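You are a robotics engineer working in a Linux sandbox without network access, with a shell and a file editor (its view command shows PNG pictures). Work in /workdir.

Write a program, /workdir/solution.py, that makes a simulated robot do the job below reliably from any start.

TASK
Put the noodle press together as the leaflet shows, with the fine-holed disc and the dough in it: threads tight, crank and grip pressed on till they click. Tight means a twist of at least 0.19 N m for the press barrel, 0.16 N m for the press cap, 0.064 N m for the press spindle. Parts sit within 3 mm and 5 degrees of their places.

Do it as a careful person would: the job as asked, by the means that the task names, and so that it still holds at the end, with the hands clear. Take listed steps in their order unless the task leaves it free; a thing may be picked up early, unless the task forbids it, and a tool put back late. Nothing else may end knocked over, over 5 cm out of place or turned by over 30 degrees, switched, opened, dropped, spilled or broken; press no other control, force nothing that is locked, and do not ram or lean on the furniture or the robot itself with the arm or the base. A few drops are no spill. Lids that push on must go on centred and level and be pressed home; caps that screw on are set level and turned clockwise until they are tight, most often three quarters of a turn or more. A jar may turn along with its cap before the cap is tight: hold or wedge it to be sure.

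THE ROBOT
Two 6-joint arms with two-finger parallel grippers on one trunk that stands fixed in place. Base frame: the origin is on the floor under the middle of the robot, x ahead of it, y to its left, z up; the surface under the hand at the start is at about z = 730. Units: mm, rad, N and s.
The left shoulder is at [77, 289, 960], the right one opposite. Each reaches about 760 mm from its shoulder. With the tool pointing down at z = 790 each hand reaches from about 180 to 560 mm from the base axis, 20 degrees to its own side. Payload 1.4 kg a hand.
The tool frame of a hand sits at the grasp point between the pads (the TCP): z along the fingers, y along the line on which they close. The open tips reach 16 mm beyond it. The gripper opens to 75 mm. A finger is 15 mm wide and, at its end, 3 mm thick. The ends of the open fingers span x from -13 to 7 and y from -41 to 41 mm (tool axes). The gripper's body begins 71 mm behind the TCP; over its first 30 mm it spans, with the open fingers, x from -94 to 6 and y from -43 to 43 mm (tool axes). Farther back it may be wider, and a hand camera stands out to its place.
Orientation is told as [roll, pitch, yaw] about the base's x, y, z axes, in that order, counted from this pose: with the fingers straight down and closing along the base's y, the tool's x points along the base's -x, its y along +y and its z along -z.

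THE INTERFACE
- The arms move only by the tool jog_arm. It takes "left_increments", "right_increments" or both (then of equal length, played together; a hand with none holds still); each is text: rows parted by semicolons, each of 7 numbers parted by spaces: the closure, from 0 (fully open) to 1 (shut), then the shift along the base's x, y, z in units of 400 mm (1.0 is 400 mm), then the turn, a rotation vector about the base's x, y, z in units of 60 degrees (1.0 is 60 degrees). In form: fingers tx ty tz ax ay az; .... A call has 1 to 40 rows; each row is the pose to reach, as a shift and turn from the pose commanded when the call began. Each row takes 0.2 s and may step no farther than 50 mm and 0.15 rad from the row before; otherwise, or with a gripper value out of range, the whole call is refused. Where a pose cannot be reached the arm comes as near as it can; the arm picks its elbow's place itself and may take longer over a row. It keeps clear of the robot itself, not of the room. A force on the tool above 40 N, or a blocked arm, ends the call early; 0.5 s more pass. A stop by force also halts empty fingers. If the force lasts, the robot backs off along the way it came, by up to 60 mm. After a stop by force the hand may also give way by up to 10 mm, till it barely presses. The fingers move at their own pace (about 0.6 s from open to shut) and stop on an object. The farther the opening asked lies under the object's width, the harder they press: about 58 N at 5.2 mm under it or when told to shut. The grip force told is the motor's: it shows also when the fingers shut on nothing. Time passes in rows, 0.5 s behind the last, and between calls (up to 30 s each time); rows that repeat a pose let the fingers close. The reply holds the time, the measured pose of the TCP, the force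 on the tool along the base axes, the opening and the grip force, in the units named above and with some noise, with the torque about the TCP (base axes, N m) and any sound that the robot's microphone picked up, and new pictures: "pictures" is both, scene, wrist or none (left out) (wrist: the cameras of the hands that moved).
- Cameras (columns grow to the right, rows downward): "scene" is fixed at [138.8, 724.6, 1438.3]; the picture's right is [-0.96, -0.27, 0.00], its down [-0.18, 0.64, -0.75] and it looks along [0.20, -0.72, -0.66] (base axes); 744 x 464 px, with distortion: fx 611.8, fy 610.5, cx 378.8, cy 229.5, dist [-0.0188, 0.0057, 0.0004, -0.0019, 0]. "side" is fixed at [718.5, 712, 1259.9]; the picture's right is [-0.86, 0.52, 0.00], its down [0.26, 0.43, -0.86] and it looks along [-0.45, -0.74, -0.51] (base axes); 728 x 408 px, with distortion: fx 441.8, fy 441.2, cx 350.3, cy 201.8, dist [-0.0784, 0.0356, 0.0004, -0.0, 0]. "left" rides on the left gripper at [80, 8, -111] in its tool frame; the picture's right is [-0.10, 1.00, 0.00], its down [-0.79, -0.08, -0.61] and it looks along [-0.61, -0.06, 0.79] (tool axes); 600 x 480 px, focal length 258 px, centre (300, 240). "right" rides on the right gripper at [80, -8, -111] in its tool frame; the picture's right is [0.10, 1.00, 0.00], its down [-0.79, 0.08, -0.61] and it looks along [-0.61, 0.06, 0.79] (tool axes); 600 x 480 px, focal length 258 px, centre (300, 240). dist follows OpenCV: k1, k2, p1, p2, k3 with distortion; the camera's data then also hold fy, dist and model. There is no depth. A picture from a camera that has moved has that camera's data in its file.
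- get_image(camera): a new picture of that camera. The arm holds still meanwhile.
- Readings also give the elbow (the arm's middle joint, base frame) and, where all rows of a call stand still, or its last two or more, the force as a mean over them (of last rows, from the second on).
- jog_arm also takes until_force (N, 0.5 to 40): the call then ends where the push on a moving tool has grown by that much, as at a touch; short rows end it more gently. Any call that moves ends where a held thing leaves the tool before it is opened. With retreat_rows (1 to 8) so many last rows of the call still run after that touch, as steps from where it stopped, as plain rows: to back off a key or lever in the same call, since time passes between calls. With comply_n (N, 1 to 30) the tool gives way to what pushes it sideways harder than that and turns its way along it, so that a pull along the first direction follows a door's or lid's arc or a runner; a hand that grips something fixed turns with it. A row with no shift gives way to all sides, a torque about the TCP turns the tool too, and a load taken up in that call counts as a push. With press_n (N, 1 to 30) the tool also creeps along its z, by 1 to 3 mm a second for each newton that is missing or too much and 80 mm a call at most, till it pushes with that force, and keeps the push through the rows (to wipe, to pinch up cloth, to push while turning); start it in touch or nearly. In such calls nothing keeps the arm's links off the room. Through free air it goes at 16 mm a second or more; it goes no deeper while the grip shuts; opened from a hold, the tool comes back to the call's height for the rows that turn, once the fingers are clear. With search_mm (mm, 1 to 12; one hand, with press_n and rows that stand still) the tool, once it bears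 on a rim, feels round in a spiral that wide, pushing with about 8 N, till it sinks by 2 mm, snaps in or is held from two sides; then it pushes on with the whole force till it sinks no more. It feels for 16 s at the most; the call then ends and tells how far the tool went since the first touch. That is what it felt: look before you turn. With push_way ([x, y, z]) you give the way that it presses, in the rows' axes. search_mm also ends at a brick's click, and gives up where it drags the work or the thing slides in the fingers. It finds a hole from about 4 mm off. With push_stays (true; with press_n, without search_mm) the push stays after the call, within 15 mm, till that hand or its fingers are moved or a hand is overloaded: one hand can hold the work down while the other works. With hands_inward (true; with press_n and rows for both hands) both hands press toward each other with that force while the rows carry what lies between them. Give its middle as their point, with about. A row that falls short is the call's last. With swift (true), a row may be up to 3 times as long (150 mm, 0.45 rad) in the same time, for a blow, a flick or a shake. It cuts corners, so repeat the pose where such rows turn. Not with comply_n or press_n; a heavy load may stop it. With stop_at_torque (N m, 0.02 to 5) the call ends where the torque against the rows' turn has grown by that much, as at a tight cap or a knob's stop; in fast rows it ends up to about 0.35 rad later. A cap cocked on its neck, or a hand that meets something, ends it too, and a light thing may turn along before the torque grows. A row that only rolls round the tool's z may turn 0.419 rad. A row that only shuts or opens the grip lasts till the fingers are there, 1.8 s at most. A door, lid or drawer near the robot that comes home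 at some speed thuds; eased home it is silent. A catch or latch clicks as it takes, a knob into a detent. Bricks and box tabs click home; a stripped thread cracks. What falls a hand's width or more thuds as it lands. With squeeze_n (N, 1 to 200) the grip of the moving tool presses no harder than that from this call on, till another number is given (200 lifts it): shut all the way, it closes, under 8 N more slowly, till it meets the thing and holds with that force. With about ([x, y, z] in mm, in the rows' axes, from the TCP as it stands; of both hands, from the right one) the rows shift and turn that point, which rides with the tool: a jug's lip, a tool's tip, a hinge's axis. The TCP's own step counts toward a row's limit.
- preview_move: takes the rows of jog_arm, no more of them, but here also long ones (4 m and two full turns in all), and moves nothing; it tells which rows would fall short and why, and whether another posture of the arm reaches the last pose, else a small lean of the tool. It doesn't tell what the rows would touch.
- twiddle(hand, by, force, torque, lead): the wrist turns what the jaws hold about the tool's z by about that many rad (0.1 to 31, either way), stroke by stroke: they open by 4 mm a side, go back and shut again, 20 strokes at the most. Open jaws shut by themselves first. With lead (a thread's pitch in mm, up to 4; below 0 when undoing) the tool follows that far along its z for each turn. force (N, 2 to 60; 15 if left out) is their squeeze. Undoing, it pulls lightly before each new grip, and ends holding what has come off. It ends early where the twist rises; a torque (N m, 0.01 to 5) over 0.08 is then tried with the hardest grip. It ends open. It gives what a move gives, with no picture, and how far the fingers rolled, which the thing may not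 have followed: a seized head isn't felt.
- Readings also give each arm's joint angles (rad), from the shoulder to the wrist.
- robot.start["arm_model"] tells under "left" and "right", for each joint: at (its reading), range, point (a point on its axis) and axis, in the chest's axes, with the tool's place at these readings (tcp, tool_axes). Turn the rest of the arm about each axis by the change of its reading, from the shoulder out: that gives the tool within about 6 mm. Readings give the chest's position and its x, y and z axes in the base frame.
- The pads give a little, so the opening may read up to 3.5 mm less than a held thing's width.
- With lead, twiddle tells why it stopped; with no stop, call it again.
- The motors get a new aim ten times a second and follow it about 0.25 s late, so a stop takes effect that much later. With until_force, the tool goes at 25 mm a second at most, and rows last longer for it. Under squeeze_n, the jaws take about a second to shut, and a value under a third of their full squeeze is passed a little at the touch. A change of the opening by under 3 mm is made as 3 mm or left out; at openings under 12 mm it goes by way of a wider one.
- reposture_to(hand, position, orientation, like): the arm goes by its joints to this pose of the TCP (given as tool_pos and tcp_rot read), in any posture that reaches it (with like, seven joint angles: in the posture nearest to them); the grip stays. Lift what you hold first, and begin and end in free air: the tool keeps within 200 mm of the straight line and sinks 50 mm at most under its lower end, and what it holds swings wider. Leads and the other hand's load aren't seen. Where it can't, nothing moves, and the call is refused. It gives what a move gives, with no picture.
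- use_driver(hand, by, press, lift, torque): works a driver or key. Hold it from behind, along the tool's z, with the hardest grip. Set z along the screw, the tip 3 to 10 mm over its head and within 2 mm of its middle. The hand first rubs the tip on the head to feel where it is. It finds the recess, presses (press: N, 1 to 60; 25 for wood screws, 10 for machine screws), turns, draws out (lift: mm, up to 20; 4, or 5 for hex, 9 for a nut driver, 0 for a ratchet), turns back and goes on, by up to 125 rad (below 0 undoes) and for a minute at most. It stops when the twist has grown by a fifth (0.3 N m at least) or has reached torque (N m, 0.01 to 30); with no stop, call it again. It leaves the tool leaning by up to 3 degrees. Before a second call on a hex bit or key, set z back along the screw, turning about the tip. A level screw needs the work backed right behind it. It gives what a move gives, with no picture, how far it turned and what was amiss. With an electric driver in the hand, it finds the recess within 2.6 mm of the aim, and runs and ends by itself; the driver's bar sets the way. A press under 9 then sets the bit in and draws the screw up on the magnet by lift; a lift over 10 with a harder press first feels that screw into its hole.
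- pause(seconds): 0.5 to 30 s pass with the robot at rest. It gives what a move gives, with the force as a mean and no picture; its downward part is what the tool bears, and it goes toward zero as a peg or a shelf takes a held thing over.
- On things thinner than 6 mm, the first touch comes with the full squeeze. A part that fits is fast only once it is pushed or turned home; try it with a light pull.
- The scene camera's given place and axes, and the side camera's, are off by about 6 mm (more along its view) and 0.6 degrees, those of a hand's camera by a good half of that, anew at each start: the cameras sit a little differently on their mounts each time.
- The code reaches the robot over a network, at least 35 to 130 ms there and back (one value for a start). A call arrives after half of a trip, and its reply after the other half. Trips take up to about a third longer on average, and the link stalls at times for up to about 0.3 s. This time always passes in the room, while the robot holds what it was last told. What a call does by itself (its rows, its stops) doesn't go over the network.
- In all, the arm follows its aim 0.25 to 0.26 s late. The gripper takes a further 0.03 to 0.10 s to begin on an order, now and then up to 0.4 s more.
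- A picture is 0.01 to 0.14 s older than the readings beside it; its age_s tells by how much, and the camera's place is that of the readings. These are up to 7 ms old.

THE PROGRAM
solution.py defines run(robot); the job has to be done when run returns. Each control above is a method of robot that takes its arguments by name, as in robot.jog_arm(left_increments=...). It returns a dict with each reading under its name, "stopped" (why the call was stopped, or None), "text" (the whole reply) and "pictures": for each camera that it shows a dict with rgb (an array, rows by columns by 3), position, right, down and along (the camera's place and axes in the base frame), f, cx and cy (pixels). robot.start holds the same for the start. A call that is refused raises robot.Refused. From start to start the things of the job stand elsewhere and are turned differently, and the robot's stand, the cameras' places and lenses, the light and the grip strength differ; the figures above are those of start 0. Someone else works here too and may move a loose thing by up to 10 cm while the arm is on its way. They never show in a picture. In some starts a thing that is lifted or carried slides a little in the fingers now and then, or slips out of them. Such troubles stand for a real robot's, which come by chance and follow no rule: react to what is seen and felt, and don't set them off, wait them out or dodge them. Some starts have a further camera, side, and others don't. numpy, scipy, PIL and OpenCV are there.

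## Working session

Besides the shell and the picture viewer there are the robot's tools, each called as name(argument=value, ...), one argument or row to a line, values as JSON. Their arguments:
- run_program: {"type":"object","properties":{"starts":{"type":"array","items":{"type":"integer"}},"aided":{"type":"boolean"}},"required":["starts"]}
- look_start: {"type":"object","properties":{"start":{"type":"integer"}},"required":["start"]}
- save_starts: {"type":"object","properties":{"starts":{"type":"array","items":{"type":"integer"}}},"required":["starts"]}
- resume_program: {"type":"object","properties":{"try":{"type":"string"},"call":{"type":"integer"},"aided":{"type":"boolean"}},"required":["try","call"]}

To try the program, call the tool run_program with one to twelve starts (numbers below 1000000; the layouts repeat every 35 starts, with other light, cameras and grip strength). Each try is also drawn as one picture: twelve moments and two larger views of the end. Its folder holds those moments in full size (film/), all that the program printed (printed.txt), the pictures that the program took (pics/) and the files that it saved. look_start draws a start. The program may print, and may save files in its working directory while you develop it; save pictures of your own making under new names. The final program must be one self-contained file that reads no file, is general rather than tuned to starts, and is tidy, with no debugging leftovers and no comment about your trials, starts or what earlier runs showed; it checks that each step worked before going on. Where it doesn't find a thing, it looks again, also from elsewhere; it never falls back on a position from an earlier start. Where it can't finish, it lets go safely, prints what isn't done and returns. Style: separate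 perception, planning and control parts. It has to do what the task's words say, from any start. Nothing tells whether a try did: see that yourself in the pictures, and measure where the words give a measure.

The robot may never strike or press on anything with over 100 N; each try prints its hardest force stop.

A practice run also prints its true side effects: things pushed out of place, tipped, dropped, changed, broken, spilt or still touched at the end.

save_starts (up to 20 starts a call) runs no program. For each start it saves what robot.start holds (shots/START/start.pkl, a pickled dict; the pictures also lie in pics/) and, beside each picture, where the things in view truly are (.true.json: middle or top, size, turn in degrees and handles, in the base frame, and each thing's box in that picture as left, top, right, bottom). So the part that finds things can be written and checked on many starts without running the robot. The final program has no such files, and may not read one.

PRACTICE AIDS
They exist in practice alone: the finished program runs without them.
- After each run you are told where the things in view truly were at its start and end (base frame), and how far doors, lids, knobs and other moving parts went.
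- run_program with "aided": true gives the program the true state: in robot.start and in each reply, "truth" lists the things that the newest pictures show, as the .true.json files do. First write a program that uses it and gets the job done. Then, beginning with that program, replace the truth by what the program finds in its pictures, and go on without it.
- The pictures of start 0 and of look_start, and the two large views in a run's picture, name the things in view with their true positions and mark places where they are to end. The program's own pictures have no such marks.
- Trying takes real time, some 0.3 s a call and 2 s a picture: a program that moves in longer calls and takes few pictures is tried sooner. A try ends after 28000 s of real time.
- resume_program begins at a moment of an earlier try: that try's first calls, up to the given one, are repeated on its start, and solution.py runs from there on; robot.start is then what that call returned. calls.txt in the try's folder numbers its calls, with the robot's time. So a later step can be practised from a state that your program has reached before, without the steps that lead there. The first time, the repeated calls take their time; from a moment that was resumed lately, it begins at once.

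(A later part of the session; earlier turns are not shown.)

```bash
cd /workdir; cat src/42_grasps.py src/40_room.py
```

```text
# =============================================================================
# Planning: grasps and transfers
# =============================================================================

@dataclass(eq=False)
class Hold:
    """A way to hold a part: across width at a height on its axis, depth beyond the TCP, leaning by tilt.

    The hand aims lower by the length dig, so that the fingertips are sure to bear on the board. The jaws come
    wider than the part by gape, and close across its axis unless the hand is turned by roll. A makeshift is only
    good for fetching a part from an awkward place.
    """

    width: float
    height: float
    depth: float
    tilt: float
    merit: float = 0.0
    frame: np.ndarray = field(default_factory=lambda: np.eye(4))
    dig: float = 0.0
    gape: float = 16.0
    roll: float = 0.0
    makeshift: bool = False

    @property
    def jaws(self):
        """The opening to come with."""
        return min(FULL_OPENING, self.width + self.gape)

    def grasps(self, spins):
        """The tool's poses in the part's frame, from these sides."""
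        axes = hand_axes(spins, self.tilt) @ turn(self.roll * Z)
        return self.frame @ pose(self.height * Z - self.depth * axes[..., 2], axes)


def holds(width, height, depth, tilts, best=0.0, merit=0.0, frame=np.eye(4)):
    """Holds at several tilts (degrees); the nearer to the best tilt, the better."""
    return [Hold(width, height, depth, np.radians(tilt), merit - abs(tilt - best) / 12, frame) for tilt in tilts]


def low_holds(width, foot, tilts, best=0.0, merit=0.0, dig=0.0):
    """Holds with the fingertips' lowest corner at the height foot."""
    out = holds(width, foot, 10, tilts, best, merit)
    for hold in out:
        hold.height += 6 * np.cos(hold.tilt) + max(7 * np.sin(hold.tilt), -10 * np.sin(hold.tilt))
        hold.dig = dig
    return out


def makeshifts(width, heights, *kinds):
    """Makeshift holds for a part on its side, the first height being the best; each kind is a depth, a gape and a merit."""
    return [Hold(width, height, depth, np.radians(sign * tilt), merit - abs(height - heights[0]) / 5, gape=gape, makeshift=True)
            for height in heights for depth, gape, merit in kinds for sign in (1, -1) for tilt in range(40, 150, 10)]


def end_holds(length, depth, merit):
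    """Makeshift holds for a short part on its side, with a finger at each of its ends."""
    return [Hold(length, length / 2, depth, FLAT, merit, roll=sign * FLAT, makeshift=True) for sign in (1, -1)]


def ordinary(hold):
    return not hold.makeshift


@dataclass
class Part:
    """How a part is handled: its holds, the squeeze, and the sides from which it can be taken.

    leans lists the angles at which it can be set down. A soft part yields to the jaws by give at most. It is
    lifted clear by rise, and in the press the jaws may open by leeway. A reversible part is alike at both ends.
    """

    holds: list
    squeeze: float
    spins: np.ndarray = field(default_factory=lambda: np.radians(np.arange(0, 360, 15)))
    round: bool = True
    leans: tuple = (0.0,)
    give: float = 0.0
    rise: float = 30.0
    leeway: float = 16.0
    reversible: bool = False

    @cached_property
    def grasps(self):
        return np.array([hold.grasps(self.spins) for hold in self.holds])


# A part that is set down askew falls back on its foot.
ASKEW, FLAT = 0.6, np.pi / 2
HANDLE_FRAME = pose([0, 0, 9.5]) @ ALONG_X
STEEP = (-100, -85, -70, -55, -45, -35, -20, 0, 20, 35, 45, 55, 70, 85, 100, 115, 130)
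GENTLE = (-30, -15, 0, 10, 20, 30, 40, 48)
PARTS = {
    "ring": Part(low_holds(61, 3, GENTLE, 10), 200, round=False),
    "disc": Part(holds(49, 1.1, 11, (-10, 0, 10, 20, 30, 37), 0) + low_holds(49, 1.3, (0, 7), 0, -20, dig=6), 18, leans=(), leeway=6),
    "barrel": Part(holds(51, 78, 0, STEEP, 30) + holds(50, 95, 3, STEEP[:-3], 20, -1)
                   + makeshifts(51, (50, 22, 85), (5, 16, -16), (9, 11, -26)), 200, leans=(0.0, FLAT)),
    "dough": Part(holds(41, 70, 6, STEEP[2:-3], 10) + holds(41, 45, 2, STEEP + (145,), 40, -15)
                  + makeshifts(41, (48, 60, 71), (5, 16, -18), (9, 11, -28)), 4.5, leans=(0.0, FLAT), give=10, reversible=True),
    "piston": Part(low_holds(16, 12.5, GENTLE + (-42, 60, 70, 80)) + low_holds(42.6, 2, GENTLE, merit=-15), 30,
                   leans=(0.0, ASKEW), leeway=9),
    "cap": Part(low_holds(57.5, 2.5, GENTLE + (-42, 60, 70)) + low_holds(23.6, 17, GENTLE, merit=-3), 200, leans=(0.0, ASKEW)),
    "spindle": Part(holds(21.2, 103, 3, GENTLE + (60,)) + holds(21.2, 103, 9, (-105, -90, -75, -60, -45, 45, 60, 75, 90, 105), 0, -5),
                    200, leans=(FLAT,), rise=50),
    "crank": Part(low_holds(19, 3.8, (-40, -30, -20, -10, 0, 10, 20, 30, 40), 5), 200, np.array([0, np.pi]), round=False),
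    "grip": Part(holds(21, 19, 10, STEEP, 30) + makeshifts(21, (19, 9, 28), (12, 16, -16), (12, 8, -26)) + end_holds(35, 9, -24),
                 200, leans=(0.0, FLAT)),
}
RIM = Part(low_holds(61, 16, (0, 10, 20, 30)), 12)
HANDLE = Part(holds(19, 110, 11.5, (-58, -52, -46), -30, 0, HANDLE_FRAME) + holds(19, 110, 11.5, (-40,), -40, -8, HANDLE_FRAME),
              200, np.array([np.pi]), round=False)


@dataclass
class Stand:
    """A pose of a part, with each side's scores (holds, spins) for handling it there, and the stand that it falls into."""

    pose: np.ndarray
    scores: dict
    merit: float = 0.0
    fallen: "Stand" = None

    @property
    def best(self):
        return max(scores.max() for scores in self.scores.values())

    @property
    def settled(self):
        return self.fallen or self


@dataclass
class Transfer:
    """One hand takes a part at grasp (the tool in the part's frame) and lets it go with the tool at release.

    choice is the grasp's place in the part's table of holds and spins.
    """

    side: str
    hold: Hold
    grasp: np.ndarray
    goal: np.ndarray
    release: np.ndarray
    choice: tuple


def withdrawn(tools, distance):
    return tools @ pose([0, 0, -distance])


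def strain(q):
    """How unsteady the arm is for being stretched out."""
    return 8 * ramp(q[..., 2], 1.0, 0.7) + 60 * ramp(q[..., 2], 0.7, 0.4)


def upright(spot, yaw=0.0):
    return pose(spot, turn(yaw * Z))


def resting(shape, spot, yaw, lean):
    """A part with its middle over a spot, its top leaning toward the heading yaw."""
    axes = turn(yaw * Z) @ turn(lean * Y)
    return pose(spot - (axes @ shape.middle) * [1, 1, 0] - (shape.corners @ axes[2]).min() * Z, axes)


class GraspPlanner:
    """Chooses hands, holds and spots to set things down by trying them all against the room."""

    STAND_OFF = 45.0
    TRANSFER_COST = 45.0

    def __init__(self, room):
        self.room = room
        self.parked = {side: Posture(room.chains[side].ik(pose([240, -400, 985] * MIRROR[side], hand_axes(-0.5 * MIRROR[side][1], 0.1))))
                       for side in SIDES}

    def rate(self, side, name, part, thing, rise=30.0, close=(), others=None, usable=ordinary):
        """Scores (holds, spins) for handling a part, placed as thing, that comes or goes rise mm upright.

        The score is -inf where there is no room, and for holds that are not usable.
        """
        room, chain, where = self.room, self.room.chains[side], thing.pose
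        scores, tools = np.full(part.grasps.shape[:2], -np.inf), where @ part.grasps
        able = (tools[..., 2, 2] < 0.2) & np.array([[usable(hold)] for hold in part.holds])
        able[able] = chain.room(chain.ik(tools[able])) > room.JOINT_ROOM + 0.04
        sizes = np.array([[(hold.width, hold.jaws)] for hold in part.holds])
        for width, jaws in np.unique(sizes[able.any(1), 0], axis=0):
            def clearance(q):
                return room.clearance(side, Posture(q, jaws), close, (name,), others or self.parked[other_side(side)])

            these = able & (sizes == (width, jaws)).all(-1)
            at_grasp = clearance(chain.ik(tools[these]))
            these[these] = at_grasp >= room.TIGHT
            poses = tools[these]
            way = [poses, shifted(poses, rise * Z), withdrawn(poses, 20), withdrawn(poses, self.STAND_OFF)]
            q = chain.ik(np.stack(way))
            joint_room = chain.room(q).min(0)
            own = room.from_thing(thing, *room.spheres(side, Posture(q[0], width + 3))[:2])
            clear = np.array([at_grasp[at_grasp >= room.TIGHT], clearance(q[1]) - 3, clearance(q[2]) - 2, clearance(q[3]) - 6])
            score = (0.6 * np.minimum(clear, 20).mean(0) + 15 * np.minimum(joint_room, 0.35)
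                     - 1.5 * np.abs(q[0, :, 4] - np.pi / 2) - 0.5 * np.abs(q[0, :, 5]) - strain(q).max(0)
                     - 40 * ~room.overlooks(side, way[3], where[:3, 3]))
            good = (clear.min(0) >= room.TIGHT) & (own > -0.5) & (joint_room > room.JOINT_ROOM + 0.04)
            scores[these] = np.where(good & (np.ptp(q, axis=0).max(-1) < 0.9), score, -np.inf)
        return scores + [[hold.merit] for hold in part.holds]

    def stand(self, name, where, merit=0.0, sides=SIDES, **conditions):
        part, thing = PARTS[name], Thing(SHAPES[name], where)
        return Stand(where, {side: self.rate(side, name, part, thing, **conditions) if side in sides
                             else np.full(part.grasps.shape[:2], -np.inf) for side in SIDES}, merit)

    def present_stand(self, name, **conditions):
        return self.stand(name, self.room.grounded(self.room.things[name]), rise=PARTS[name].rise, **conditions)

    def spots(self, stride):
        """Points on a grid over the board, and how far each lies from the nearer arm's base."""
        x, y = (np.arange(-half + 38, half - 37, stride) for half in BOARD_HALF)
        spots = place(self.room.calibration.board_pose, np.array([(a, b, 0) for a in x for b in y]))
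        spans = np.min([np.linalg.norm((spots - chain.base)[:, :2], axis=1) for chain in self.room.chains.values()], 0)
        return [(spot, span) for spot, span in zip(spots, spans) if spot[0] > 230 and span < 560]

    def relays(self, name, lean, usable=ordinary):
        """Stands on free spots of the board, at which a part leans by an angle."""
        shape, part = SHAPES[name], PARTS[name]
        yaws = np.radians(np.arange(0, 360, 45)) if lean or not part.round else [0.0]
        poses, spans = zip(*[(resting(shape, spot, yaw, lean), span) for spot, span in self.spots(35) for yaw in yaws])
        footing = np.array([self.room.footing(Thing(shape, where), (name,)) for where in poses])
        merits = np.minimum(footing, 55) / 5 - 11 - 8 * (lean > 0) - 20 * ramp(footing, 28, 12) - 8 * ramp(np.array(spans), 440, 560)
        stands = []
        for k in np.argsort(-merits + self.room.random.uniform(0, 3, len(poses))):
            if footing[k] > 12 and len(stands) < 110 and all(np.hypot(*np.multiply(gap(poses[k], s.pose), (1, 90))) > 65 for s in stands):
                stands.append(self.stand(name, poses[k], merits[k], usable=usable))
                if lean == ASKEW:
                    stands[-1].fallen = self.stand(name, upright(at_height(poses[k], BOARD_TOP)[:3, 3]))
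        return stands

    def transfers(self, name, ends, close=()):
        """The best series of transfers that brings a part to one of the end stands; empty if there is none."""
        part, start = PARTS[name], self._start(name, ends, close)
        if not ends or not np.isfinite(start.best):
            return []
        handy = [part.holds[k] for scores in start.scores.values() for k in np.argsort(-scores.max(1))[:4] if np.isfinite(scores[k].max())]
        stands = [start] + ends
        worth, way = self._best_way(part, stands, len(ends))
        for lean in part.leans:
            if worth > (-60 if lean else -25):
                break
            stands += self.relays(name, lean, lambda hold: ordinary(hold) or hold in handy)
            worth, way = self._best_way(part, stands, len(ends))
        return [self._transfer(part, stands[a].settled, stands[b]) for a, b in zip(way, way[1:])]

    def _start(self, name, ends, close):
        """The stand where a part lies. Of the poses that tell the same of a leaning part, the handiest becomes its pose."""
        part, thing = PARTS[name], self.room.things[name]
        poses = [thing.pose]
        if part.round and abs(thing.pose[2, 2]) < 0.98:
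            poses += [end_for_end(thing)] * part.reversible
            poses = [where @ pose(rotation=turn(heading(where[2]) * Z)) for where in poses]
        starts = []
        for thing.pose in poses:
            starts.append(self.present_stand(name, close=close, usable=lambda hold: True))
        best = np.argmax([max(self.links(part, [start] + ends)[0, 1:].max(initial=-np.inf), start.best - 60) for start in starts])
        thing.pose = poses[best]
        return starts[best]

    @staticmethod
    def links(part, stands):
        """The worth of the best single transfer from each stand to each other one."""
        def choices(stand):
            return np.concatenate([stand.scores[side].max(1) if part.round else stand.scores[side].ravel() for side in SIDES])

        arrivals = np.array([choices(stand) + stand.merit for stand in stands])
        return np.array([(choices(stand.settled) + arrivals).max(1) for stand in stands])

    def _best_way(self, part, stands, end_count):
        """The worth of the best way from the first stand to an end stand (they follow it), and its stands."""
        links = self.links(part, stands) - self.TRANSFER_COST
        links[1:1 + end_count] = -np.inf
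        worth, ways = links[0], [[0, k] for k in range(len(stands))]
        for _ in range(2):
            longer = worth[:, None] + links
            ways = [ways[j] + [k] if longer[j, k] > worth[k] else ways[k] for k, j in enumerate(longer.argmax(0))]
            worth = np.maximum(worth, longer.max(0))
        end = 1 + worth[1:1 + end_count].argmax()
        return worth[end], ways[end] if np.isfinite(worth[end]) else []

    @staticmethod
    def _transfer(part, start, end):
        taken, given = (np.array([stand.scores[side] for side in SIDES]) for stand in (start, end))
        total = taken + (given.max(-1, keepdims=True) if part.round else given)
        side, hold, first = np.unravel_index(total.argmax(), total.shape)
        second = given[side, hold].argmax() if part.round else first
        return Transfer(SIDES[side], part.holds[hold], part.grasps[hold, first], end.settled.pose,
                        end.pose @ part.grasps[hold, second], (hold, first))

    @staticmethod
    def releases(part, transfer, ends):
        """Scores, goals and tool poses of the ways to bring a part to the end stands, once it is held for a transfer."""
        hold, first = transfer.choice
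        ways = [(end.merit + end.scores[transfer.side][hold, spin], end.pose, end.pose @ part.grasps[hold, spin])
                for end in ends for spin in (range(len(part.spins)) if part.round else [first])]
        return sorted((way for way in ways if np.isfinite(way[0])), key=lambda way: -way[0])
# =============================================================================
# Planning: room for the arms
# =============================================================================

# Spheres (x, z, radius) that fill a finger, and (x, y, z, radius) that cover the rest of the right hand.
FINGER_SPHERES = np.array([(x, z, radius) for z, radius, row in (
    (14.3, 1.7, (5, -1.5, -8)), (8, 2.8, (4, -5, -13)), (0, 3.8, (3, -7, -17)), (-10, 5, (2, -11, -25)),
    (-22, 6.5, (0, -16, -33)), (-36, 9.5, (-2, -25, -47)), (-52, 12.5, (-5, -35, -62)), (-66, 13, (-6, -45, -82)))
    for x in row], float)
BODY_SPHERES = np.array([(x, y, -92, 22) for x in (-70, -44, -14) for y in (-28, 0, 28)]
                        + [(-44, 0, z, 37) for z in (-125, -155, -185)]
                        + [(10, -3, -116, 13), (45, -5, -120, 13), (88, -8, -124, 26)], float)
WRIST = np.array([[-44.0, 0.0, -166.0]])
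PILLAR, PILLAR_RADIUS = np.array([-120.0, 0.0]), 95.0
FAR = 80.0


@dataclass
class Posture:
    """An arm's joint angles, its opening, and what it carries (with the pose in the tool's frame)."""

    q: np.ndarray
    opening: float = FULL_OPENING
    cargo: Thing = None


class Room:
    """What stands where, and how much room that leaves an arm.

    All clearances are reckoned so that TIGHT is just enough to grasp by, and WIDE enough to travel by.
    """

    TIGHT, WIDE = 5.0, 24.0
    JOINT_ROOM = 0.07

    def __init__(self, calibration):
        self.calibration, self.chains = calibration, calibration.chains
        self.things = {}
        self.postures = {}
        self.random = np.random.default_rng(0)

    def take(self, name):
        """Takes a part off the list of things, and returns it; what it lay on stays."""
        thing = self.things.pop(name)
        if thing.support:
            self.things[name + "'s support"] = thing.support
        return thing

    def put(self, name, thing):
        """Enters a part in the list of things; what it lies on counts as a piece of it."""
        self.things[name] = thing
        if thing.support:
            self.things.pop(name + "'s support", None)

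    def spheres(self, side, posture):
        """Centres (..., n, 3) and radii of spheres round the fingers, the hand, the wrist and the links."""
        x, z, radius = FINGER_SPHERES.T
        hand = np.vstack([np.c_[x, sign * (posture.opening / 2 + radius), z, radius] for sign in (1, -1)]
                         + [BODY_SPHERES * np.r_[MIRROR[side], 1]])
        points, _, tool = self.chains[side].joints(posture.q)
        wrist = place(tool, WRIST)
        shares = np.array([0.0, 0.3, 0.6, 0.85])[:, None]
        links = [wrist + 1.6 * (points[..., 4:5, :] - wrist)]
        links += [points[..., j:j + 1, :] + shares * (points[..., j - 1:j, :] - points[..., j:j + 1, :]) for j in (3, 2)]
        return np.concatenate([place(tool, hand[:, :3])] + links, -2), np.r_[hand[:, 3], 42, [50] * 8], tool

    def floor(self, points, spread=0.0):
        """The height of the board or table under points."""
        return BOARD_TOP + floor_height(place(inverse(self.calibration.board_pose), points), spread)

    def _behind(self, points):
        """Distance from what may stand behind the board: the leaning leaflet, and pots past its end."""
        x, y, z = np.moveaxis(place(inverse(self.calibration.board_pose), points), -1, 0)
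        x = x - BOARD_HALF[0] - 30
        slope = 0.58 * (z + BOARD_TOP - TABLE_TOP) - 0.81 * x
        return np.minimum(slope, np.maximum.reduce([-x, BOARD_HALF[1] - np.abs(y), z - 240]))

    @staticmethod
    def from_thing(thing, centres, radii):
        out = np.full(centres.shape[:-1], FAR)
        radii = np.broadcast_to(radii, out.shape)
        near = np.sum((centres - thing.middle) ** 2, -1) < (thing.shape.radius + radii + 40) ** 2
        out[near] = thing.shape.distance(place(inverse(thing.pose), centres[near])) - radii[near]
        return out.min(-1)

    @staticmethod
    def _between(centres, radii, other_centres, other_radii):
        squares = (np.sum(centres ** 2, -1)[..., None] + np.sum(other_centres ** 2, -1)[..., None, :]
                   - 2 * centres @ np.swapaxes(other_centres, -1, -2))
        return (np.sqrt(np.maximum(squares, 0)) - radii[:, None] - other_radii).min((-1, -2))

    def clearance(self, side, posture, close=(), skip=(), others=None):
        """The arm's least clearance in each of the posture's joint angles (n, 6); -FAR where out of range.

        It may come very near the things named in close; others is the other arm's posture.
        """
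        out = np.full(len(posture.q), -FAR)
        able = self.chains[side].room(posture.q) > self.JOINT_ROOM
        if not able.any():
            return out
        centres, radii, tool = self.spheres(side, Posture(posture.q[able], posture.opening))
        coarse = np.r_[1, 15:25, 25, 39:len(radii)]
        hand, links = coarse[:-8], coarse[-4:]
        least = np.minimum.reduce([
            (centres[..., 2] - radii - self.floor(centres, radii + 3)).min(-1) + 4,
            (self._behind(centres) - radii).min(-1),
            (PLATFORM.distance(centres[:, hand]) - radii[hand]).min(-1) - 5,
            (np.linalg.norm(centres[..., :2] - PILLAR, axis=-1) - radii).min(-1) - PILLAR_RADIUS,
            np.linalg.norm((place(tool, WRIST)[:, 0] - self.chains[side].base)[:, :2], axis=1) - 60,
            self._between(centres[:, hand], radii[hand], centres[:, links], radii[links]),
            self._between(centres[:, hand], radii[hand], self.chains[side].base + np.outer([-50, 20], Z), np.full(2, 85.0))])
        other_centres, other_radii, _ = self.spheres(other_side(side), others or self.postures[other_side(side)])
        least = np.minimum(least, self._between(centres[:, coarse], radii[coarse], other_centres[coarse], other_radii[coarse]) - 12)
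        cargo = None if posture.cargo is None else place(tool @ posture.cargo.pose, posture.cargo.shape.corners)
        if cargo is not None:
            least = np.minimum.reduce([least, (cargo[..., 2] - self.floor(cargo)).min(-1) + 8, self._behind(cargo).min(-1) + 15,
                                       PLATFORM.distance(cargo).min(-1),
                                       self._between(cargo, np.zeros(cargo.shape[1]), other_centres, other_radii)])
        for name, thing in self.things.items():
            if name not in skip:
                ease = self.TIGHT * (name in close)
                least = np.minimum(least, self.from_thing(thing, centres, radii) + ease)
                if cargo is not None and name not in close:
                    least = np.minimum(least, self.from_thing(thing, cargo, 0.0))
        out[able] = least
        return out

    def overlooks(self, side, tools, point):
        """Whether the hand's camera sees past the robot's platform to a point and its surroundings."""
        eyes = (tools @ self.calibration.mount(side))[..., :3, 3]
        share = np.clip((eyes[..., 2] - PLATFORM.high[2]) / np.maximum(eyes[..., 2] - point[2], 1), 0, 1)
        return eyes[..., 0] + share * (point[0] - 30 - eyes[..., 0]) > PLATFORM.high[0]

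    def hidden(self, eyes, points):
        """For each eye, the share of the points that lie behind some loose thing."""
        hit = np.zeros(len(eyes) * len(points), bool)
        for name, thing in self.things.items():
            if name != "ring":
                starts, ends = (place(inverse(thing.pose), a) for a in (np.repeat(eyes, len(points), 0), np.tile(points, (len(eyes), 1))))
                hit |= thing.shape.blocks(starts, unit(ends - starts), np.linalg.norm(ends - starts, axis=1))
        return hit.reshape(len(eyes), len(points)).mean(1)

    def grounded(self, thing):
        """The thing's pose, raised if it is thought to lie below the board's or the table's top."""
        points = place(thing.pose, thing.shape.corners)
        return shifted(thing.pose, max(0.0, (self.floor(points, -5.0) - points[:, 2]).max()) * Z)

    def footing(self, thing, skip=()):
        """How far a thing that is set down lies from the others and from the board's borders."""
        points = place(thing.pose, thing.shape.corners)
        inside = BOARD_HALF - np.abs(place(inverse(self.calibration.board_pose), points)[:, :2])
        return min([inside.min() + 20] + [float(self.from_thing(other, points, 0.0))
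                                          for name, other in self.things.items() if name not in skip])

    def steps(self, side, corners, stride=28.0):
        """Joint angles, a row apart, along straight pieces in joint space."""
        out = []
        for a, b in zip(corners, corners[1:]):
            tools = self.chains[side].fk(np.linspace(a, b, 5))
            length = np.linalg.norm(np.diff(tools[:, :3, 3], axis=0), axis=1).sum()
            count = int(max(length, 300 * np.abs(b - a).max(), 260 * gap(tools[0], tools[-1])[1]) / stride) + 1
            out.append(np.linspace(a, b, count + 1)[1:])
        return np.vstack(out)

    def route(self, side, goal):
        """Joint angles, a row apart, from the arm's present posture to goal; None if there is no way.

        The way keeps WIDE clear of everything, but near its ends it need only gain clearance steadily.
        """
        now, chain = self.postures[side], self.chains[side]
        ends = np.clip([now.q, goal], chain.low + self.JOINT_ROOM + 0.01, chain.high - self.JOINT_ROOM - 0.01)

        def clearance(q):
            return self.clearance(side, Posture(q, now.opening, now.cargo))

        def spare(q):
            away = np.maximum(np.linalg.norm(chain.fk(q)[:, None, :3, 3] - tools[:, :3, 3], axis=-1), 300 * np.abs(q[:, None] - ends).max(-1))
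            return clearance(q) + 1.5 - np.minimum(self.WIDE, (np.maximum(at_ends, -10) + 0.18 * away).min(1))

        if not np.abs(ends[1] - goal).max() < 0.08:
            return None
        tools, at_ends = chain.fk(ends), clearance(ends)
        if at_ends[1] < -10:
            return None
        raised = [chain.ik(shifted(tools, height * Z)) for height in (40, 90, 150)] + [chain.ik(tools @ pose([0, 0, -50]))]
        raised += [ends - lift * np.array([0, 1, back, 0, 0, 0]) for lift in (0.15, 0.3, 0.5) for back in (0, -0.8)]
        scatter = self.random.normal(0, [0.3, 0.4, 0.4, 0.5, 0.4, 0.6], (400, 6)) * self.random.uniform(0.2, 1.3, (400, 1))
        vias = np.vstack(raised + [np.linspace(*ends, 400) + scatter])
        vias = vias[chain.room(vias) > self.JOINT_ROOM]
        for slack in (0, 8):
            nodes = np.vstack([ends, vias[spare(vias) > -slack]])
            corners = shortest_way(nodes * [1.5, 1.5, 1.2, 0.6, 0.6, 0.3], lambda a, b: spare(self.steps(side, nodes[[a, b]], 14.0)).min() > -slack)
            if corners:
                return self.steps(side, nodes[corners])
        return None


def shortest_way(nodes, passable, tries=500):
    """The nodes' numbers on the shortest way from the first node to the second, over legs that are passable; [] if none."""
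    lengths = np.linalg.norm(nodes[:, None] - nodes, axis=-1) + 0.1
    passed = set()
    for _ in range(tries):
        before, way = dijkstra(lengths, indices=1, return_predecessors=True)[1], [0]
        while way[-1] > 1 or len(way) == 1:
            way.append(before[way[-1]])
        if way[-1] != 1:
            break
        for a, b in zip(way, way[1:]):
            if (a, b) not in passed and not passable(a, b):
                lengths[a, b] = lengths[b, a] = 0
                break
            passed.add((a, b))
        else:
            return way
    return []
```

```bash
cd /workdir; cat src/50_hand.py src/34_follow.py; cat dev/h.py; cat dev/lg.sh
```

```text
# =============================================================================
# Control: moving one hand
# =============================================================================

class Hand:
    """An arm with its gripper and camera, moved in terms of where the tool truly is.

    Friction makes each joint rest a dead band behind its command; lead is how far the command is ahead
    of the joint, and play the way that the joint moved last.
    """

    DEAD_BAND = np.array([5, 15.5, 9.5, 12, 7.5, 8.5]) * 1e-3
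    STIFFNESS = np.array([75, 75, 75, 20, 20, 20.0])
    IDLE, RUN_UP = 7e-4, 0.018
    ROW_SHIFT, ROW_TURN, MOST_ROWS = 45.0, 0.14, 40

    def __init__(self, robot, side, calibration):
        self.robot, self.side, self.calibration = robot, side, calibration
        self.chain = calibration.chains[side]
        self.lead, self.play = np.zeros(6), np.zeros(6)
        self.closure, self.hold, self.cargo, self.fell_short = 0.0, None, None, False
        self.read(robot.start)

    def read(self, reply):
        self.reply, self.fell_short = reply, False
        self.q = np.array(reply[self.side + "_joint angles"])[Chain.MOVING]
        finer = self.chain.ik(read_pose(reply, self.side))
        if np.all(np.abs(finer - self.q) < 0.01):
            self.q = (self.q + finer) / 2
        self.opening = reply[self.side + "_grip_width"]
        self.force = np.array(reply[self.side + "_ft_force"])
        self.torque = np.array(reply[self.side + "_wrist_torque"])

    @property
    def joints(self):
        return self.q + self.calibration.bend(self.side, self.q, self.play)

    @property
    def pose(self):
        return self.chain.fk(self.joints)

    @property
    def posture(self):
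        return Posture(self.joints, self.opening, self.cargo)

    @property
    def hindered(self):
        """Whether some row of the last move was out of reach."""
        return "out of reach" in self.reply["text"]

    @property
    def heard_click(self):
        """Whether the microphone picked up a catch during the last move."""
        sounds = self.reply["text"].partition("heard:")[2]
        return "snap" in sounds or "click" in sounds

    def shot(self):
        picture = self.robot.get_image(camera=self.side)["pictures"][self.side]
        shot = Shot(self.side, picture, self.q, self.play, self.opening)
        shot.mask_hand(self.calibration.mount(self.side))
        self.calibration.locate(shot)
        shot.mask_platform()
        return shot

    def jog(self, commands, closure=None, **options):
        """Sends commanded poses (as the motors read them), one a row."""
        self.closure = self.closure if closure is None else closure
        start = self.chain.fk(self.q + self.lead)
        rows = np.c_[np.full(len(commands), self.closure), (commands[:, :3, 3] - start[:3, 3]) / 400,
                     turn_vector(commands[:, :3, :3] @ start[:3, :3].T) / np.radians(60)]
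        text = ";".join(" ".join("%.6f" % value for value in row) for row in rows)
        reply = self.robot.jog_arm(**{self.side + "_increments": text, "pictures": "none", **options})
        self.read(reply)
        return reply

    def stay(self, rows, closure=None, **options):
        """Rows that stand still, for the fingers or for pressing."""
        return self.jog(np.tile(self.chain.fk(self.q + self.lead), (rows, 1, 1)), closure, **options)

    def follow(self, path, closure=None, rest=0, touch=False, **options):
        """Goes through true joint angles, one a row. Returns the last reply; early, if it was stopped.

        With touch, what the joints fall short by counts as pressing on something and not as sag.
        """
        path = list(path)
        limits = np.array([self.ROW_SHIFT, self.ROW_TURN]) * (3 if options.get("swift") else 1)
        while True:
            true, q, lead, play, run = self.joints, self.q, self.lead, self.play, np.zeros(6)
            commands = [self.chain.fk(q + lead)]
            while path and len(commands) < self.MOST_ROWS - 6 - rest:
                target = path.pop(0)
                moving = np.abs(target - true) > self.IDLE
                way = np.where(moving, np.sign(target - true), play)
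                run = np.where(way == play, run, 0) + moving * np.abs(target - true)
                true, play = np.where(moving, target, true), way
                q = np.where(moving, true - self.calibration.bend(self.side, true, play), q)
                lead = np.where(moving, play * self.DEAD_BAND, lead)
                command = self.chain.fk(q + lead)
                count = int(max(np.divide(gap(commands[-1], command), limits))) + 1
                commands += list(blend(commands[-1], command, np.arange(1, count + 1) / count))
            extra = {} if not path else {"pictures": "none"}
            reply = self.jog(np.array(commands[1:] + commands[-1:] * (0 if path else rest)), closure, **{**options, **extra})
            self.play, self.lead = play, lead + q - self.q
            if not touch:
                self.lead = np.where(run > 0.008, lead, np.clip(self.lead, -1.4 * self.DEAD_BAND, 1.4 * self.DEAD_BAND))
            self.fell_short = self.hindered and max(np.divide(gap(self.pose, self.chain.fk(true)), (14, 0.08))) > 1
            if reply["stopped"] or self.fell_short:
                self.lead = np.zeros(6)
                return reply
            if not path:
                return reply

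    def line(self, target, speed=30.0, start=None):
        """Joint angles on the straight way to a pose, speed mm apart at most."""
        start = self.pose if start is None else start
        distance, angle = gap(start, target)
        count = int(max(distance, 300 * angle) / speed) + 1
        return self.chain.ik(blend(start, target, np.arange(1, count + 1) / count))

    def move(self, target, speed=30.0, **options):
        return self.follow(self.line(target, speed), **options)

    def settle(self, target, point=np.zeros(3), within=0.6, tries=3):
        """Brings a point of the tool's frame exactly to where the target pose has it, from above.

        Small steps stick and slip, so every joint takes a short run-up each time.
        """
        goal = self.chain.ik(target)
        travel = goal - self.chain.ik(shifted(target, 9 * Z))
        way = np.where(travel < 0, -1.0, 1.0)
        run = way * np.maximum(np.abs(travel), self.RUN_UP)
        for attempt in range(tries):
            self.follow([(self.joints + goal - run) / 2] * (gap(self.pose, target)[0] > 15) + [goal - run] * 2
                        + [goal - run * share for share in (2 / 3, 1 / 3, 0)])
            miss = (place(self.pose, point[None]) - place(target, point[None]))[0]
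            if self.reply["stopped"] or (np.hypot(miss[0], miss[1]) < within * (1 + 0.1 * attempt) and abs(miss[2]) < 3 * within):
                break

    def set_jaws(self, opening, squeeze=200.0, rows=2):
        return self.stay(rows, 1 - opening / FULL_OPENING, squeeze_n=squeeze)

    def swing(self, centre, angle, sink=0.0, stride=0.2, **options):
        """Turns the tool by an angle about the upright line through centre, and lowers it meanwhile."""
        start = self.pose
        shares = np.linspace(0, 1, int(abs(angle) / stride) + 2)
        tools = np.array([shifted(turned(start, share * angle * Z, centre), -share * sink * Z) for share in shares])
        return self.follow(self.chain.ik(tools), swift=True, **options)

    def push(self, anchor, force, point):
        """Lets the arm, whose motors would rest at anchor, bear on what it touches with a force at a point."""
        torques = self.chain.torques(self.joints, force, point)
        command = anchor + torques / self.STIFFNESS + np.clip(torques / 0.3, -1, 1) * self.DEAD_BAND
        start = self.q + self.lead
        count = int(np.abs(command - start).max() / 0.03) + 2
        reply = self.jog(self.chain.fk(np.vstack([np.linspace(start, command, count + 1)[1:], command])))
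        self.lead = np.zeros(6) if reply["stopped"] else command - self.q
        return reply

    def relax(self):
        """Commands the joints to where they are, so that the arm bears on nothing."""
        return self.push(self.q, np.zeros(3), np.zeros(3))
# =============================================================================
# Perception: keeping track of things from near
# =============================================================================

def refit(thing, shots, reaches=(12, 32)):
    """A belief about a resting thing that may have shifted, and perhaps turned a little."""
    tilt = 0.05 if thing.tilted else 0.008
    best = None
    for reach in reaches:
        belief = resting_belief(thing, reach / 2, tilt=tilt)
        scan_shape(belief, shots, level_steps(reach, 1.5, (-0.08, -0.04, 0, 0.04, 0.08)))
        fit_shapes([belief], shots, (5, 3, 2), shakes=0.7 * (len(shots) > 1))
        if best is None or belief.match > best.match + 0.08:
            best = belief
        if best.match > 0.65:
            break
    return best


def still_there(thing, shots):
    """Whether the shots show a resting thing about where it was; if so its pose is brought up to date."""
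    shots = nearest_shots(thing, shots, 4)
    belief = refit(thing, shots, (9,))
    if belief.match > 0.6:
        thing.pose = belief.pose
    return belief.match > 0.6


def held_belief(tool, cargo, slide):
    """A belief about what a hand holds: centred by the jaws, free to slide and swing between them."""
    return Belief(cargo.shape, tool @ cargo.pose, [slide, slide / 3, slide, 0.005 * slide, 0.025 * slide, 0.005 * slide],
                  tool @ pose(8 * Z))


def slide_steps(reach, swing):
    """Steps by which a held thing may have slid and swung between the jaws."""
    line = np.arange(-reach, reach + 0.1, 1.5)
    return np.array([(x, 0, z, 0, angle, 0) for x in line for z in line for angle in np.linspace(-swing, swing, 2 * int(swing / 0.037) + 1)])


def refit_held(tool, cargo, shot):
    """A belief about what a hand holds, from its own shot; it has slid far only if that matches much better."""
    best = None
    for slide, reach, swing in ((3.0, 0, 0), (3.0, 7.5, 0.19), (6.0, 6, 0.6)):
        belief = held_belief(tool, cargo, slide)
        scan_shape(belief, [shot], slide_steps(reach, swing))
        fit_shapes([belief], [shot], (5, 3, 2))
        if best is None or belief.match > best.match + 0.027 * slide:
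            best = belief
        if reach and best.match > 0.7:
            break
    return best


def press_belief(ring, height, shift):
    """A belief about the press that lets it lean a little about its axis at a height."""
    return Belief(ring.shape, ring.pose, [shift, shift, 1 + shift / 4, 0.008, 0.008, 0.01 * shift], ring.pose @ pose(height * Z))


def find_press(press, shot, height, screens=(), reach=21):
    """A belief about the press from one shot, which may show it off its place by reach."""
    belief = press_belief(press, height, 0.4 * reach)
    scan_shape(belief, [shot], level_steps(reach, min(reach / 10, 1.5), (-0.08, -0.04, 0, 0.04, 0.08)), screens)
    fit_shapes([belief], [shot], (5, 3, 2), screens)
    return belief


def register(shot, thing, reach, screens=()):
    """Corrects a shot's camera so that it shows a thing where it is taken to be."""
    view = pose(thing.middle, turn_onto(Z, thing.middle - shot.camera[:3, 3]))
    belief = Belief(thing.shape, thing.pose, [reach / 2, reach / 2, 5, 0.02, 0.02, 0.02], view)
    scan_shape(belief, [shot], level_steps(reach, 1.5), screens)
    fit_shapes([belief], [shot], (5, 3, 2), screens)
    shot.correct(thing.pose @ inverse(belief.pose))


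def levelled(where, height):
    """The pose that stands upright and has the same point on its axis at a height."""
    return pose(place(where, height * Z[None])[0] - height * Z, turn(heading(where[:3, 0]) * Z))


def mark_thread(shot, spindle):
    """Blackens the spindle's shaft where the stripes of its thread show it, for its flanks mirror the room and have hardly an edge."""
    def pixels(heights, offsets):
        return shot.project(spindle[:3, 3] + heights[..., None] * spindle[:3, 2] + offsets[..., None] * across)

    across = unit(np.cross(spindle[:3, 2], shot.camera[:3, 3] - spindle[:3, 3]))
    rows, columns = np.mgrid[25:200, -50:51]
    light = np.log(sample(shot.rgb.astype(np.float32), pixels(0.4 * rows, 0.4 * columns)).mean(-1) + 12)
    waves = (light - ndimage.uniform_filter1d(light, 10, axis=0)) * np.exp(2j * np.pi * rows / 10)
    stripes = 1 - 0.012 / (np.abs(ndimage.gaussian_filter1d(waves, 12, axis=0)) + 0.012)
    slants = np.arange(-0.15, 0.151, 0.005)
    profiles = [ndimage.map_coordinates(stripes, [rows - 25, columns + 50 + slant * (rows - 112)], order=1).mean(0) for slant in slants]
    scores = ndimage.uniform_filter1d(profiles, 27) - 0.5 * ndimage.uniform_filter1d(profiles, 45)
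    slant, column = np.unravel_index(scores.argmax(), scores.shape)
    if scores.max() > 0.25:
        heights = np.array([19.0, 19, 88, 88])
        corners = pixels(heights, 0.4 * (column - 50) + slants[slant] * (heights - 45) + np.array([-5, 5, 5, -5]))
        shaft = cv2.fillConvexPoly(np.zeros(shot.free.shape, np.uint8), np.rint(16 * corners).astype(np.int32), 240, cv2.LINE_AA, 4)
        shot.colours *= 1 - shaft[..., None] / 255


class Watch:
    """Follows a held part and the press's mouth in two pictures at a time.

    One is the carrying hand's own. The other hand stands still at the side; the press shows where its camera is.
    """

    def __init__(self, cargo, press, mouth):
        self.cargo, self.press, self.mouth = cargo, press, mouth
        self.side_camera = None

    def update(self, own, side, anew):
        """Refits both, anew or from the last look. Tells whether the pictures show them."""
        held, press = own.tool @ self.cargo.pose, self.press
        if anew:
            press = find_press(press, own, self.mouth, [(self.cargo.shape, held)])
            side.mask_other_hand(own.tool, own.opening)
            register(side, Thing(press.shape.joined(self.cargo.shape, inverse(press.pose) @ held), press.pose), 27)
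        else:
            side.correct(self.side_camera @ inverse(side.camera))
        side.mask_other_hand(own.tool, own.opening)
        if self.cargo.name == "spindle":
            mark_thread(side, held)
        cargo = held_belief(own.tool, self.cargo, 3.0 if anew else 1.2)
        if anew:
            scan_shape(cargo, [own, side], slide_steps(9, 0.23), [(press.shape, press.pose)])
        press = press_belief(press, self.mouth, 2.5)
        cameras = fit_shapes([cargo, press], [own, side], (6, 3, 2), shakes=[0, 2])
        if min(cargo.match, press.match) < 0.5:
            return False
        self.cargo.pose, self.press.pose = inverse(own.tool) @ cargo.pose, levelled(press.pose, self.mouth)
        self.side_camera = self.press.pose @ inverse(press.pose) @ cameras[1]
        return True
# harness for the whole job: logging, fit pictures, marks (pickled Job) ; STATE resumes
import io
NAMES={'ring':'press ring','disc':'fine-holed disc','barrel':'press barrel','dough':'dough roll','piston':'press piston','cap':'press cap','spindle':'press spindle','crank':'press crank','grip':'wooden crank grip'}
rad=np.radians; REC=[None]; FITS=open('fits.pkls','wb'); JOB=[None]; LOG=open('log.txt','w'); T0=time.time()
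def log(*a): print(REC[0].n,*a,file=LOG,flush=True)
_print=print
def print(*a,**k):
    _print(*a,**k)
    if 'file' not in k: _print(REC[0].n,'PRINT',*a,file=LOG,flush=True)
def shape_name(sh): return next((k for k,v in SHAPES.items() if v.solids[0].__dict__.get('table',v.solids[0]) is sh.solids[0].__dict__.get('table',sh.solids[0]) or k=='crank' and len(sh.holes)),'x')
def tr(*ns): return '; '.join('%s %s y%s t%s %s'%((n,)+tuple(REC[0].truth[NAMES[n]][k] for k in('centre','yaw','tilt','foot_top_z'))) for n in ns if NAMES[n] in REC[0].truth).replace('.0','')
def extra(r): return [l[:150] for l in r['text'].split('\n') if not any(l.startswith(k) for k in('t:','left_','right_','chest','left joints','right joints','stops so'))]
def st(H): return '%s pos %s F %s T %s w %s gf %s %s'%(H.side,H.pose[:3,3].round(1),H.force,H.torque,H.opening,H.reply[H.side+'_gripper_force'],extra(H.reply))
_fit=fit_shapes; QUIET=[0]
def fit_shapes(bs,shots,reaches=(7,3,2),screens=(),shakes=None):
    pre=[(b.pose,b.spread,b.pivot,b.step) for b in bs]
    cams=_fit(bs,shots,reaches,screens,shakes)
    if QUIET[0]: return cams
    n=REC[0].n; label='_'.join(shape_name(b.shape) for b in bs)
    cv2.imwrite('v%03d_%s.jpg'%(n,label),np.hstack([overlay(x,bs,c,screens) for x,c in zip(shots,cams)]))
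    FITS.write(pickle.dumps(dumps(dict(n=n,label=label,shots=[dict(pack(x),free=np.packbits(x.free),frame=np.packbits(x.frame)) for x in shots],cams=cams,bs=bs,pre=pre,screens=screens,reaches=reaches,shakes=shakes,truth=dict(REC[0].truth)))))
    for b in bs: log('   fit',shape_name(b.shape),b.step[:3].round(1),np.degrees(b.step[3:]).round(1),'m %.2f s %.2f'%(b.match,b.seen))
    return cams
def hook(cls,name,before=None,after=None):
    f=getattr(cls,name)
    def g(s,*a,**k):
        if before: before(s,*a,**k)
        r=f(s,*a,**k)
        if after: after(s,r,*a,**k)
        return r
    setattr(cls,name,g)
def mark(name):
    j=JOB[0]; j.room.calibration.shots=[]; j.room.calibration.finger_pixels={}
    for h in j.mover.hands.values(): h.reply={k:v for k,v in h.reply.items() if k not in('pictures','truth','arm_model')}
    open('state_%s.txt'%name,'w').write(base64.b64encode(dumps((REC[0].n,j))).decode()); log('MARK',name,'t %.0f wall %.0f'%(max(h.reply['t'] for h in j.mover.hands.values()),time.time()-T0))
def _stock(s,r,shots,names):
    QUIET[0]=0; log('stock missing',r,{n:(t.middle.round().astype(int).tolist(),round(float(t.score),2)) for n,t in s.room.things.items() if hasattr(t,'score')})
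def _pre_stock(s,shots,names):
    QUIET[0]=1
    if REC[0].n>60: open('stock%d.pkl'%REC[0].n,'wb').write(dumps(([pack(x) for x in shots],names,s.room.things,s.calibration.board_pose,dict(REC[0].truth))))
hook(Scout,'take_stock',_pre_stock,_stock)
hook(GraspPlanner,'transfers',None,lambda s,T,name,*a:log('plan',name,[(t.side,int(round(np.degrees(t.hold.tilt))),round(t.hold.height),t.hold.depth,t.goal[:3,3].round().astype(int).tolist(),round(t.goal[2,2])) for t in T]))
hook(SitePlanner,'sites',None,lambda s,r,*a:log('site',r[0][0][:2,3].round(),'%.0f'%np.degrees(heading(r[0][0][:3,0])),r[0][1]))
hook(SitePlanner,'stroke',None,lambda s,r,*a:None)
hook(Mover,'pick',None,lambda s,h,name,t:log('picked',st(h),tr(name)))
hook(Mover,'set_down',None,lambda s,r,h,g,*a:log('set down',g.pose[:3,3].round()))
hook(Fitter,'_offset',None,lambda s,o,step,h,*a,**k:log('  off None') if o is None else log('  off',o[:3,3].round(1),np.degrees(turn_vector(o[:3,:3])).round(1),'F',h.force,tr(step.name,*{'disc':['ring'],'barrel':['ring'],'crank':['spindle'],'spindle':['cap'],'grip':['crank']}.get(step.name,['barrel']))))
hook(Fitter,'_enter',lambda s,step,*a:mark(step.name+'_over'),lambda s,r,step,h,*a:log('enter',r,st(h)))
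hook(Hand,'swing',None,lambda s,r,c,a,*x,**k:log('  swing %.1f'%a,st(s)))
hook(Hand,'push',None,lambda s,r,a,f,p:log('  push %.0f'%-f[2],st(s)))
hook(Fitter,'_follow_press',None,lambda s,r,*a:log('  press',s.ring.pose[:3,3].round(1),'%.1f'%list(s.places.values())[-1][2,3],tr(list(s.places)[-1],'ring')))
hook(Fitter,'tighten_up',lambda s:mark('tighten'))
hook(Fitter,'_read_square',None,lambda s,r,*a:log('square %.1f'%np.degrees(heading((s.ring.pose@s.places['spindle'])[:3,0])),tr('spindle')))
hook(Fitter,'screw',lambda s,step:mark(step.name+'_on'))
hook(Fitter,'inspect',None,lambda s,o,step,*a:log('inspect',step.name,None if o is None else (o[:3,3].round(1),np.degrees(turn_vector(o[:3,:3])).round(1),'yaw %.1f'%np.degrees(heading((s.ring.pose@s.places[step.name])[:3,0]))),tr(step.name,'ring')))
hook(Job,'insist',lambda s,step:mark(step.name))
MOST_TROUBLES=5; TROUBLES=[0]
hook(Fitter,'_leave',lambda s,step,*a:mark(step.name+'_in'))
hook(Fitter,'sweep_in',None,lambda s,r:log('swept',tr('disc','ring')))
class Enough(BaseException): pass
def traced(cls,name):
    f=getattr(cls,name)
    def g(s,*a,**k):
        try: return f(s,*a,**k)
        except Trouble: raise
        except Exception:
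            import traceback; log('CRASH',traceback.format_exc()); raise
    setattr(cls,name,g)
for _n in ('do','recover','find_things'): traced(Job,_n)
def _count(s,step):
    TROUBLES[0]+=1
    if TROUBLES[0]>MOST_TROUBLES: raise Enough
hook(Job,'recover',_count)
def run(robot):
    REC[0]=r=Rec(robot)
    try:
        if robot.start['t']>1:
            r.n,JOB[0]=min((loads(base64.b64decode(x)) for x in STATES),key=lambda x:abs(max(h.reply['t'] for h in x[1].mover.hands.values())-robot.start['t']))
            try: (globals().get('script') or Job.carry_on)(JOB[0])
            except Trouble as e: print('Gave up',e)
        else: JOB[0]=Job(r); JOB[0].run()
    except Enough: log('ENOUGH')
    except Exception:
        import traceback; log(traceback.format_exc()); _print('CRASH',traceback.format_exc().splitlines()[-1])
    finally: r.save(); FITS.close(); log('END wall %.0f'%(time.time()-T0))
#!/bin/bash
# lg.sh RUN from to [all] : log lines between call numbers
d=/workdir/runs/$1; [ -d $d ] || d=$(ls -d /workdir/runs/$1* | head -1)
awk -v a=${2:-0} -v b=${3:-99999} '($1+0>=a && $1+0<=b) || $1!~/^[0-9]+$/' $d/log.txt | grep -v "push -0" | { if [ -z "$4" ]; then grep -v "   fit "; else cat; fi; } | sed -E 's/  +/ /g; s/\[ /[/g; s/, /,/g; s/the commanded pose is now the measured one//; s/ \[\]//' | cut -c1-${W:-190}
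```

```bash
cd /workdir; grep -n -i -E "trouble|mark|giving|While|stopped|reach" runs/045_start711/log.txt | cut -c1-220 | head -50; cat runs/045_start711/printed.txt | tail -20 | cut -c1-200
```

```text
2:43 MARK disc t 56 wall 141
30:77 MARK disc_over t 152 wall 392
32:78 MARK disc_in t 156 wall 401
38:86 MARK barrel t 180 wall 443
52:100 PRINT Trouble with the barrel: the barrel is not where it was.
99:199 MARK barrel_over t 396 wall 918
104:203 MARK barrel_in t 403 wall 943
105:206 MARK barrel_on t 411 wall 954
123:242   swing -3.9 right pos [ 293.3 -146.3  845.4] F [0.5 0.8 1.7] T [ 0.17 -0.31 -0.04] w 49.1 gf 21.5 ['stopped in row 4 (right hand): the torque grew by the amount asked; the commanded pose is now the measured one'
130:254 MARK dough t 513 wall 1166
162:292 PRINT Trouble with the dough: the right hand was stopped (out of reach).
164:294 PRINT While freeing the hands: the right hand was stopped (out of reach).
166:296 PRINT While freeing the hands: there is no free way for the left hand.
173:347 MARK piston t 700 wall 1422
193:375 MARK piston_over t 743 wall 1481
198:379 MARK piston_in t 751 wall 1491
209:393 PRINT Trouble with the piston: the piston does not sit in its place.
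228:453 PRINT Trouble with the piston: the piston does not sit in its place.
247:513 PRINT Trouble with the piston: the piston does not sit in its place.
266:573 PRINT Trouble with the piston: the piston does not sit in its place.
Trouble with the barrel: the barrel is not where it was.
Trouble with the dough: the right hand was stopped (out of reach).
While freeing the hands: the right hand was stopped (out of reach).
While freeing the hands: there is no free way for the left hand.
Trouble with the piston: the piston does not sit in its place.
Trouble with the piston: the piston does not sit in its place.
Trouble with the piston: the piston does not sit in its place.
Trouble with the piston: the piston does not sit in its place.
```

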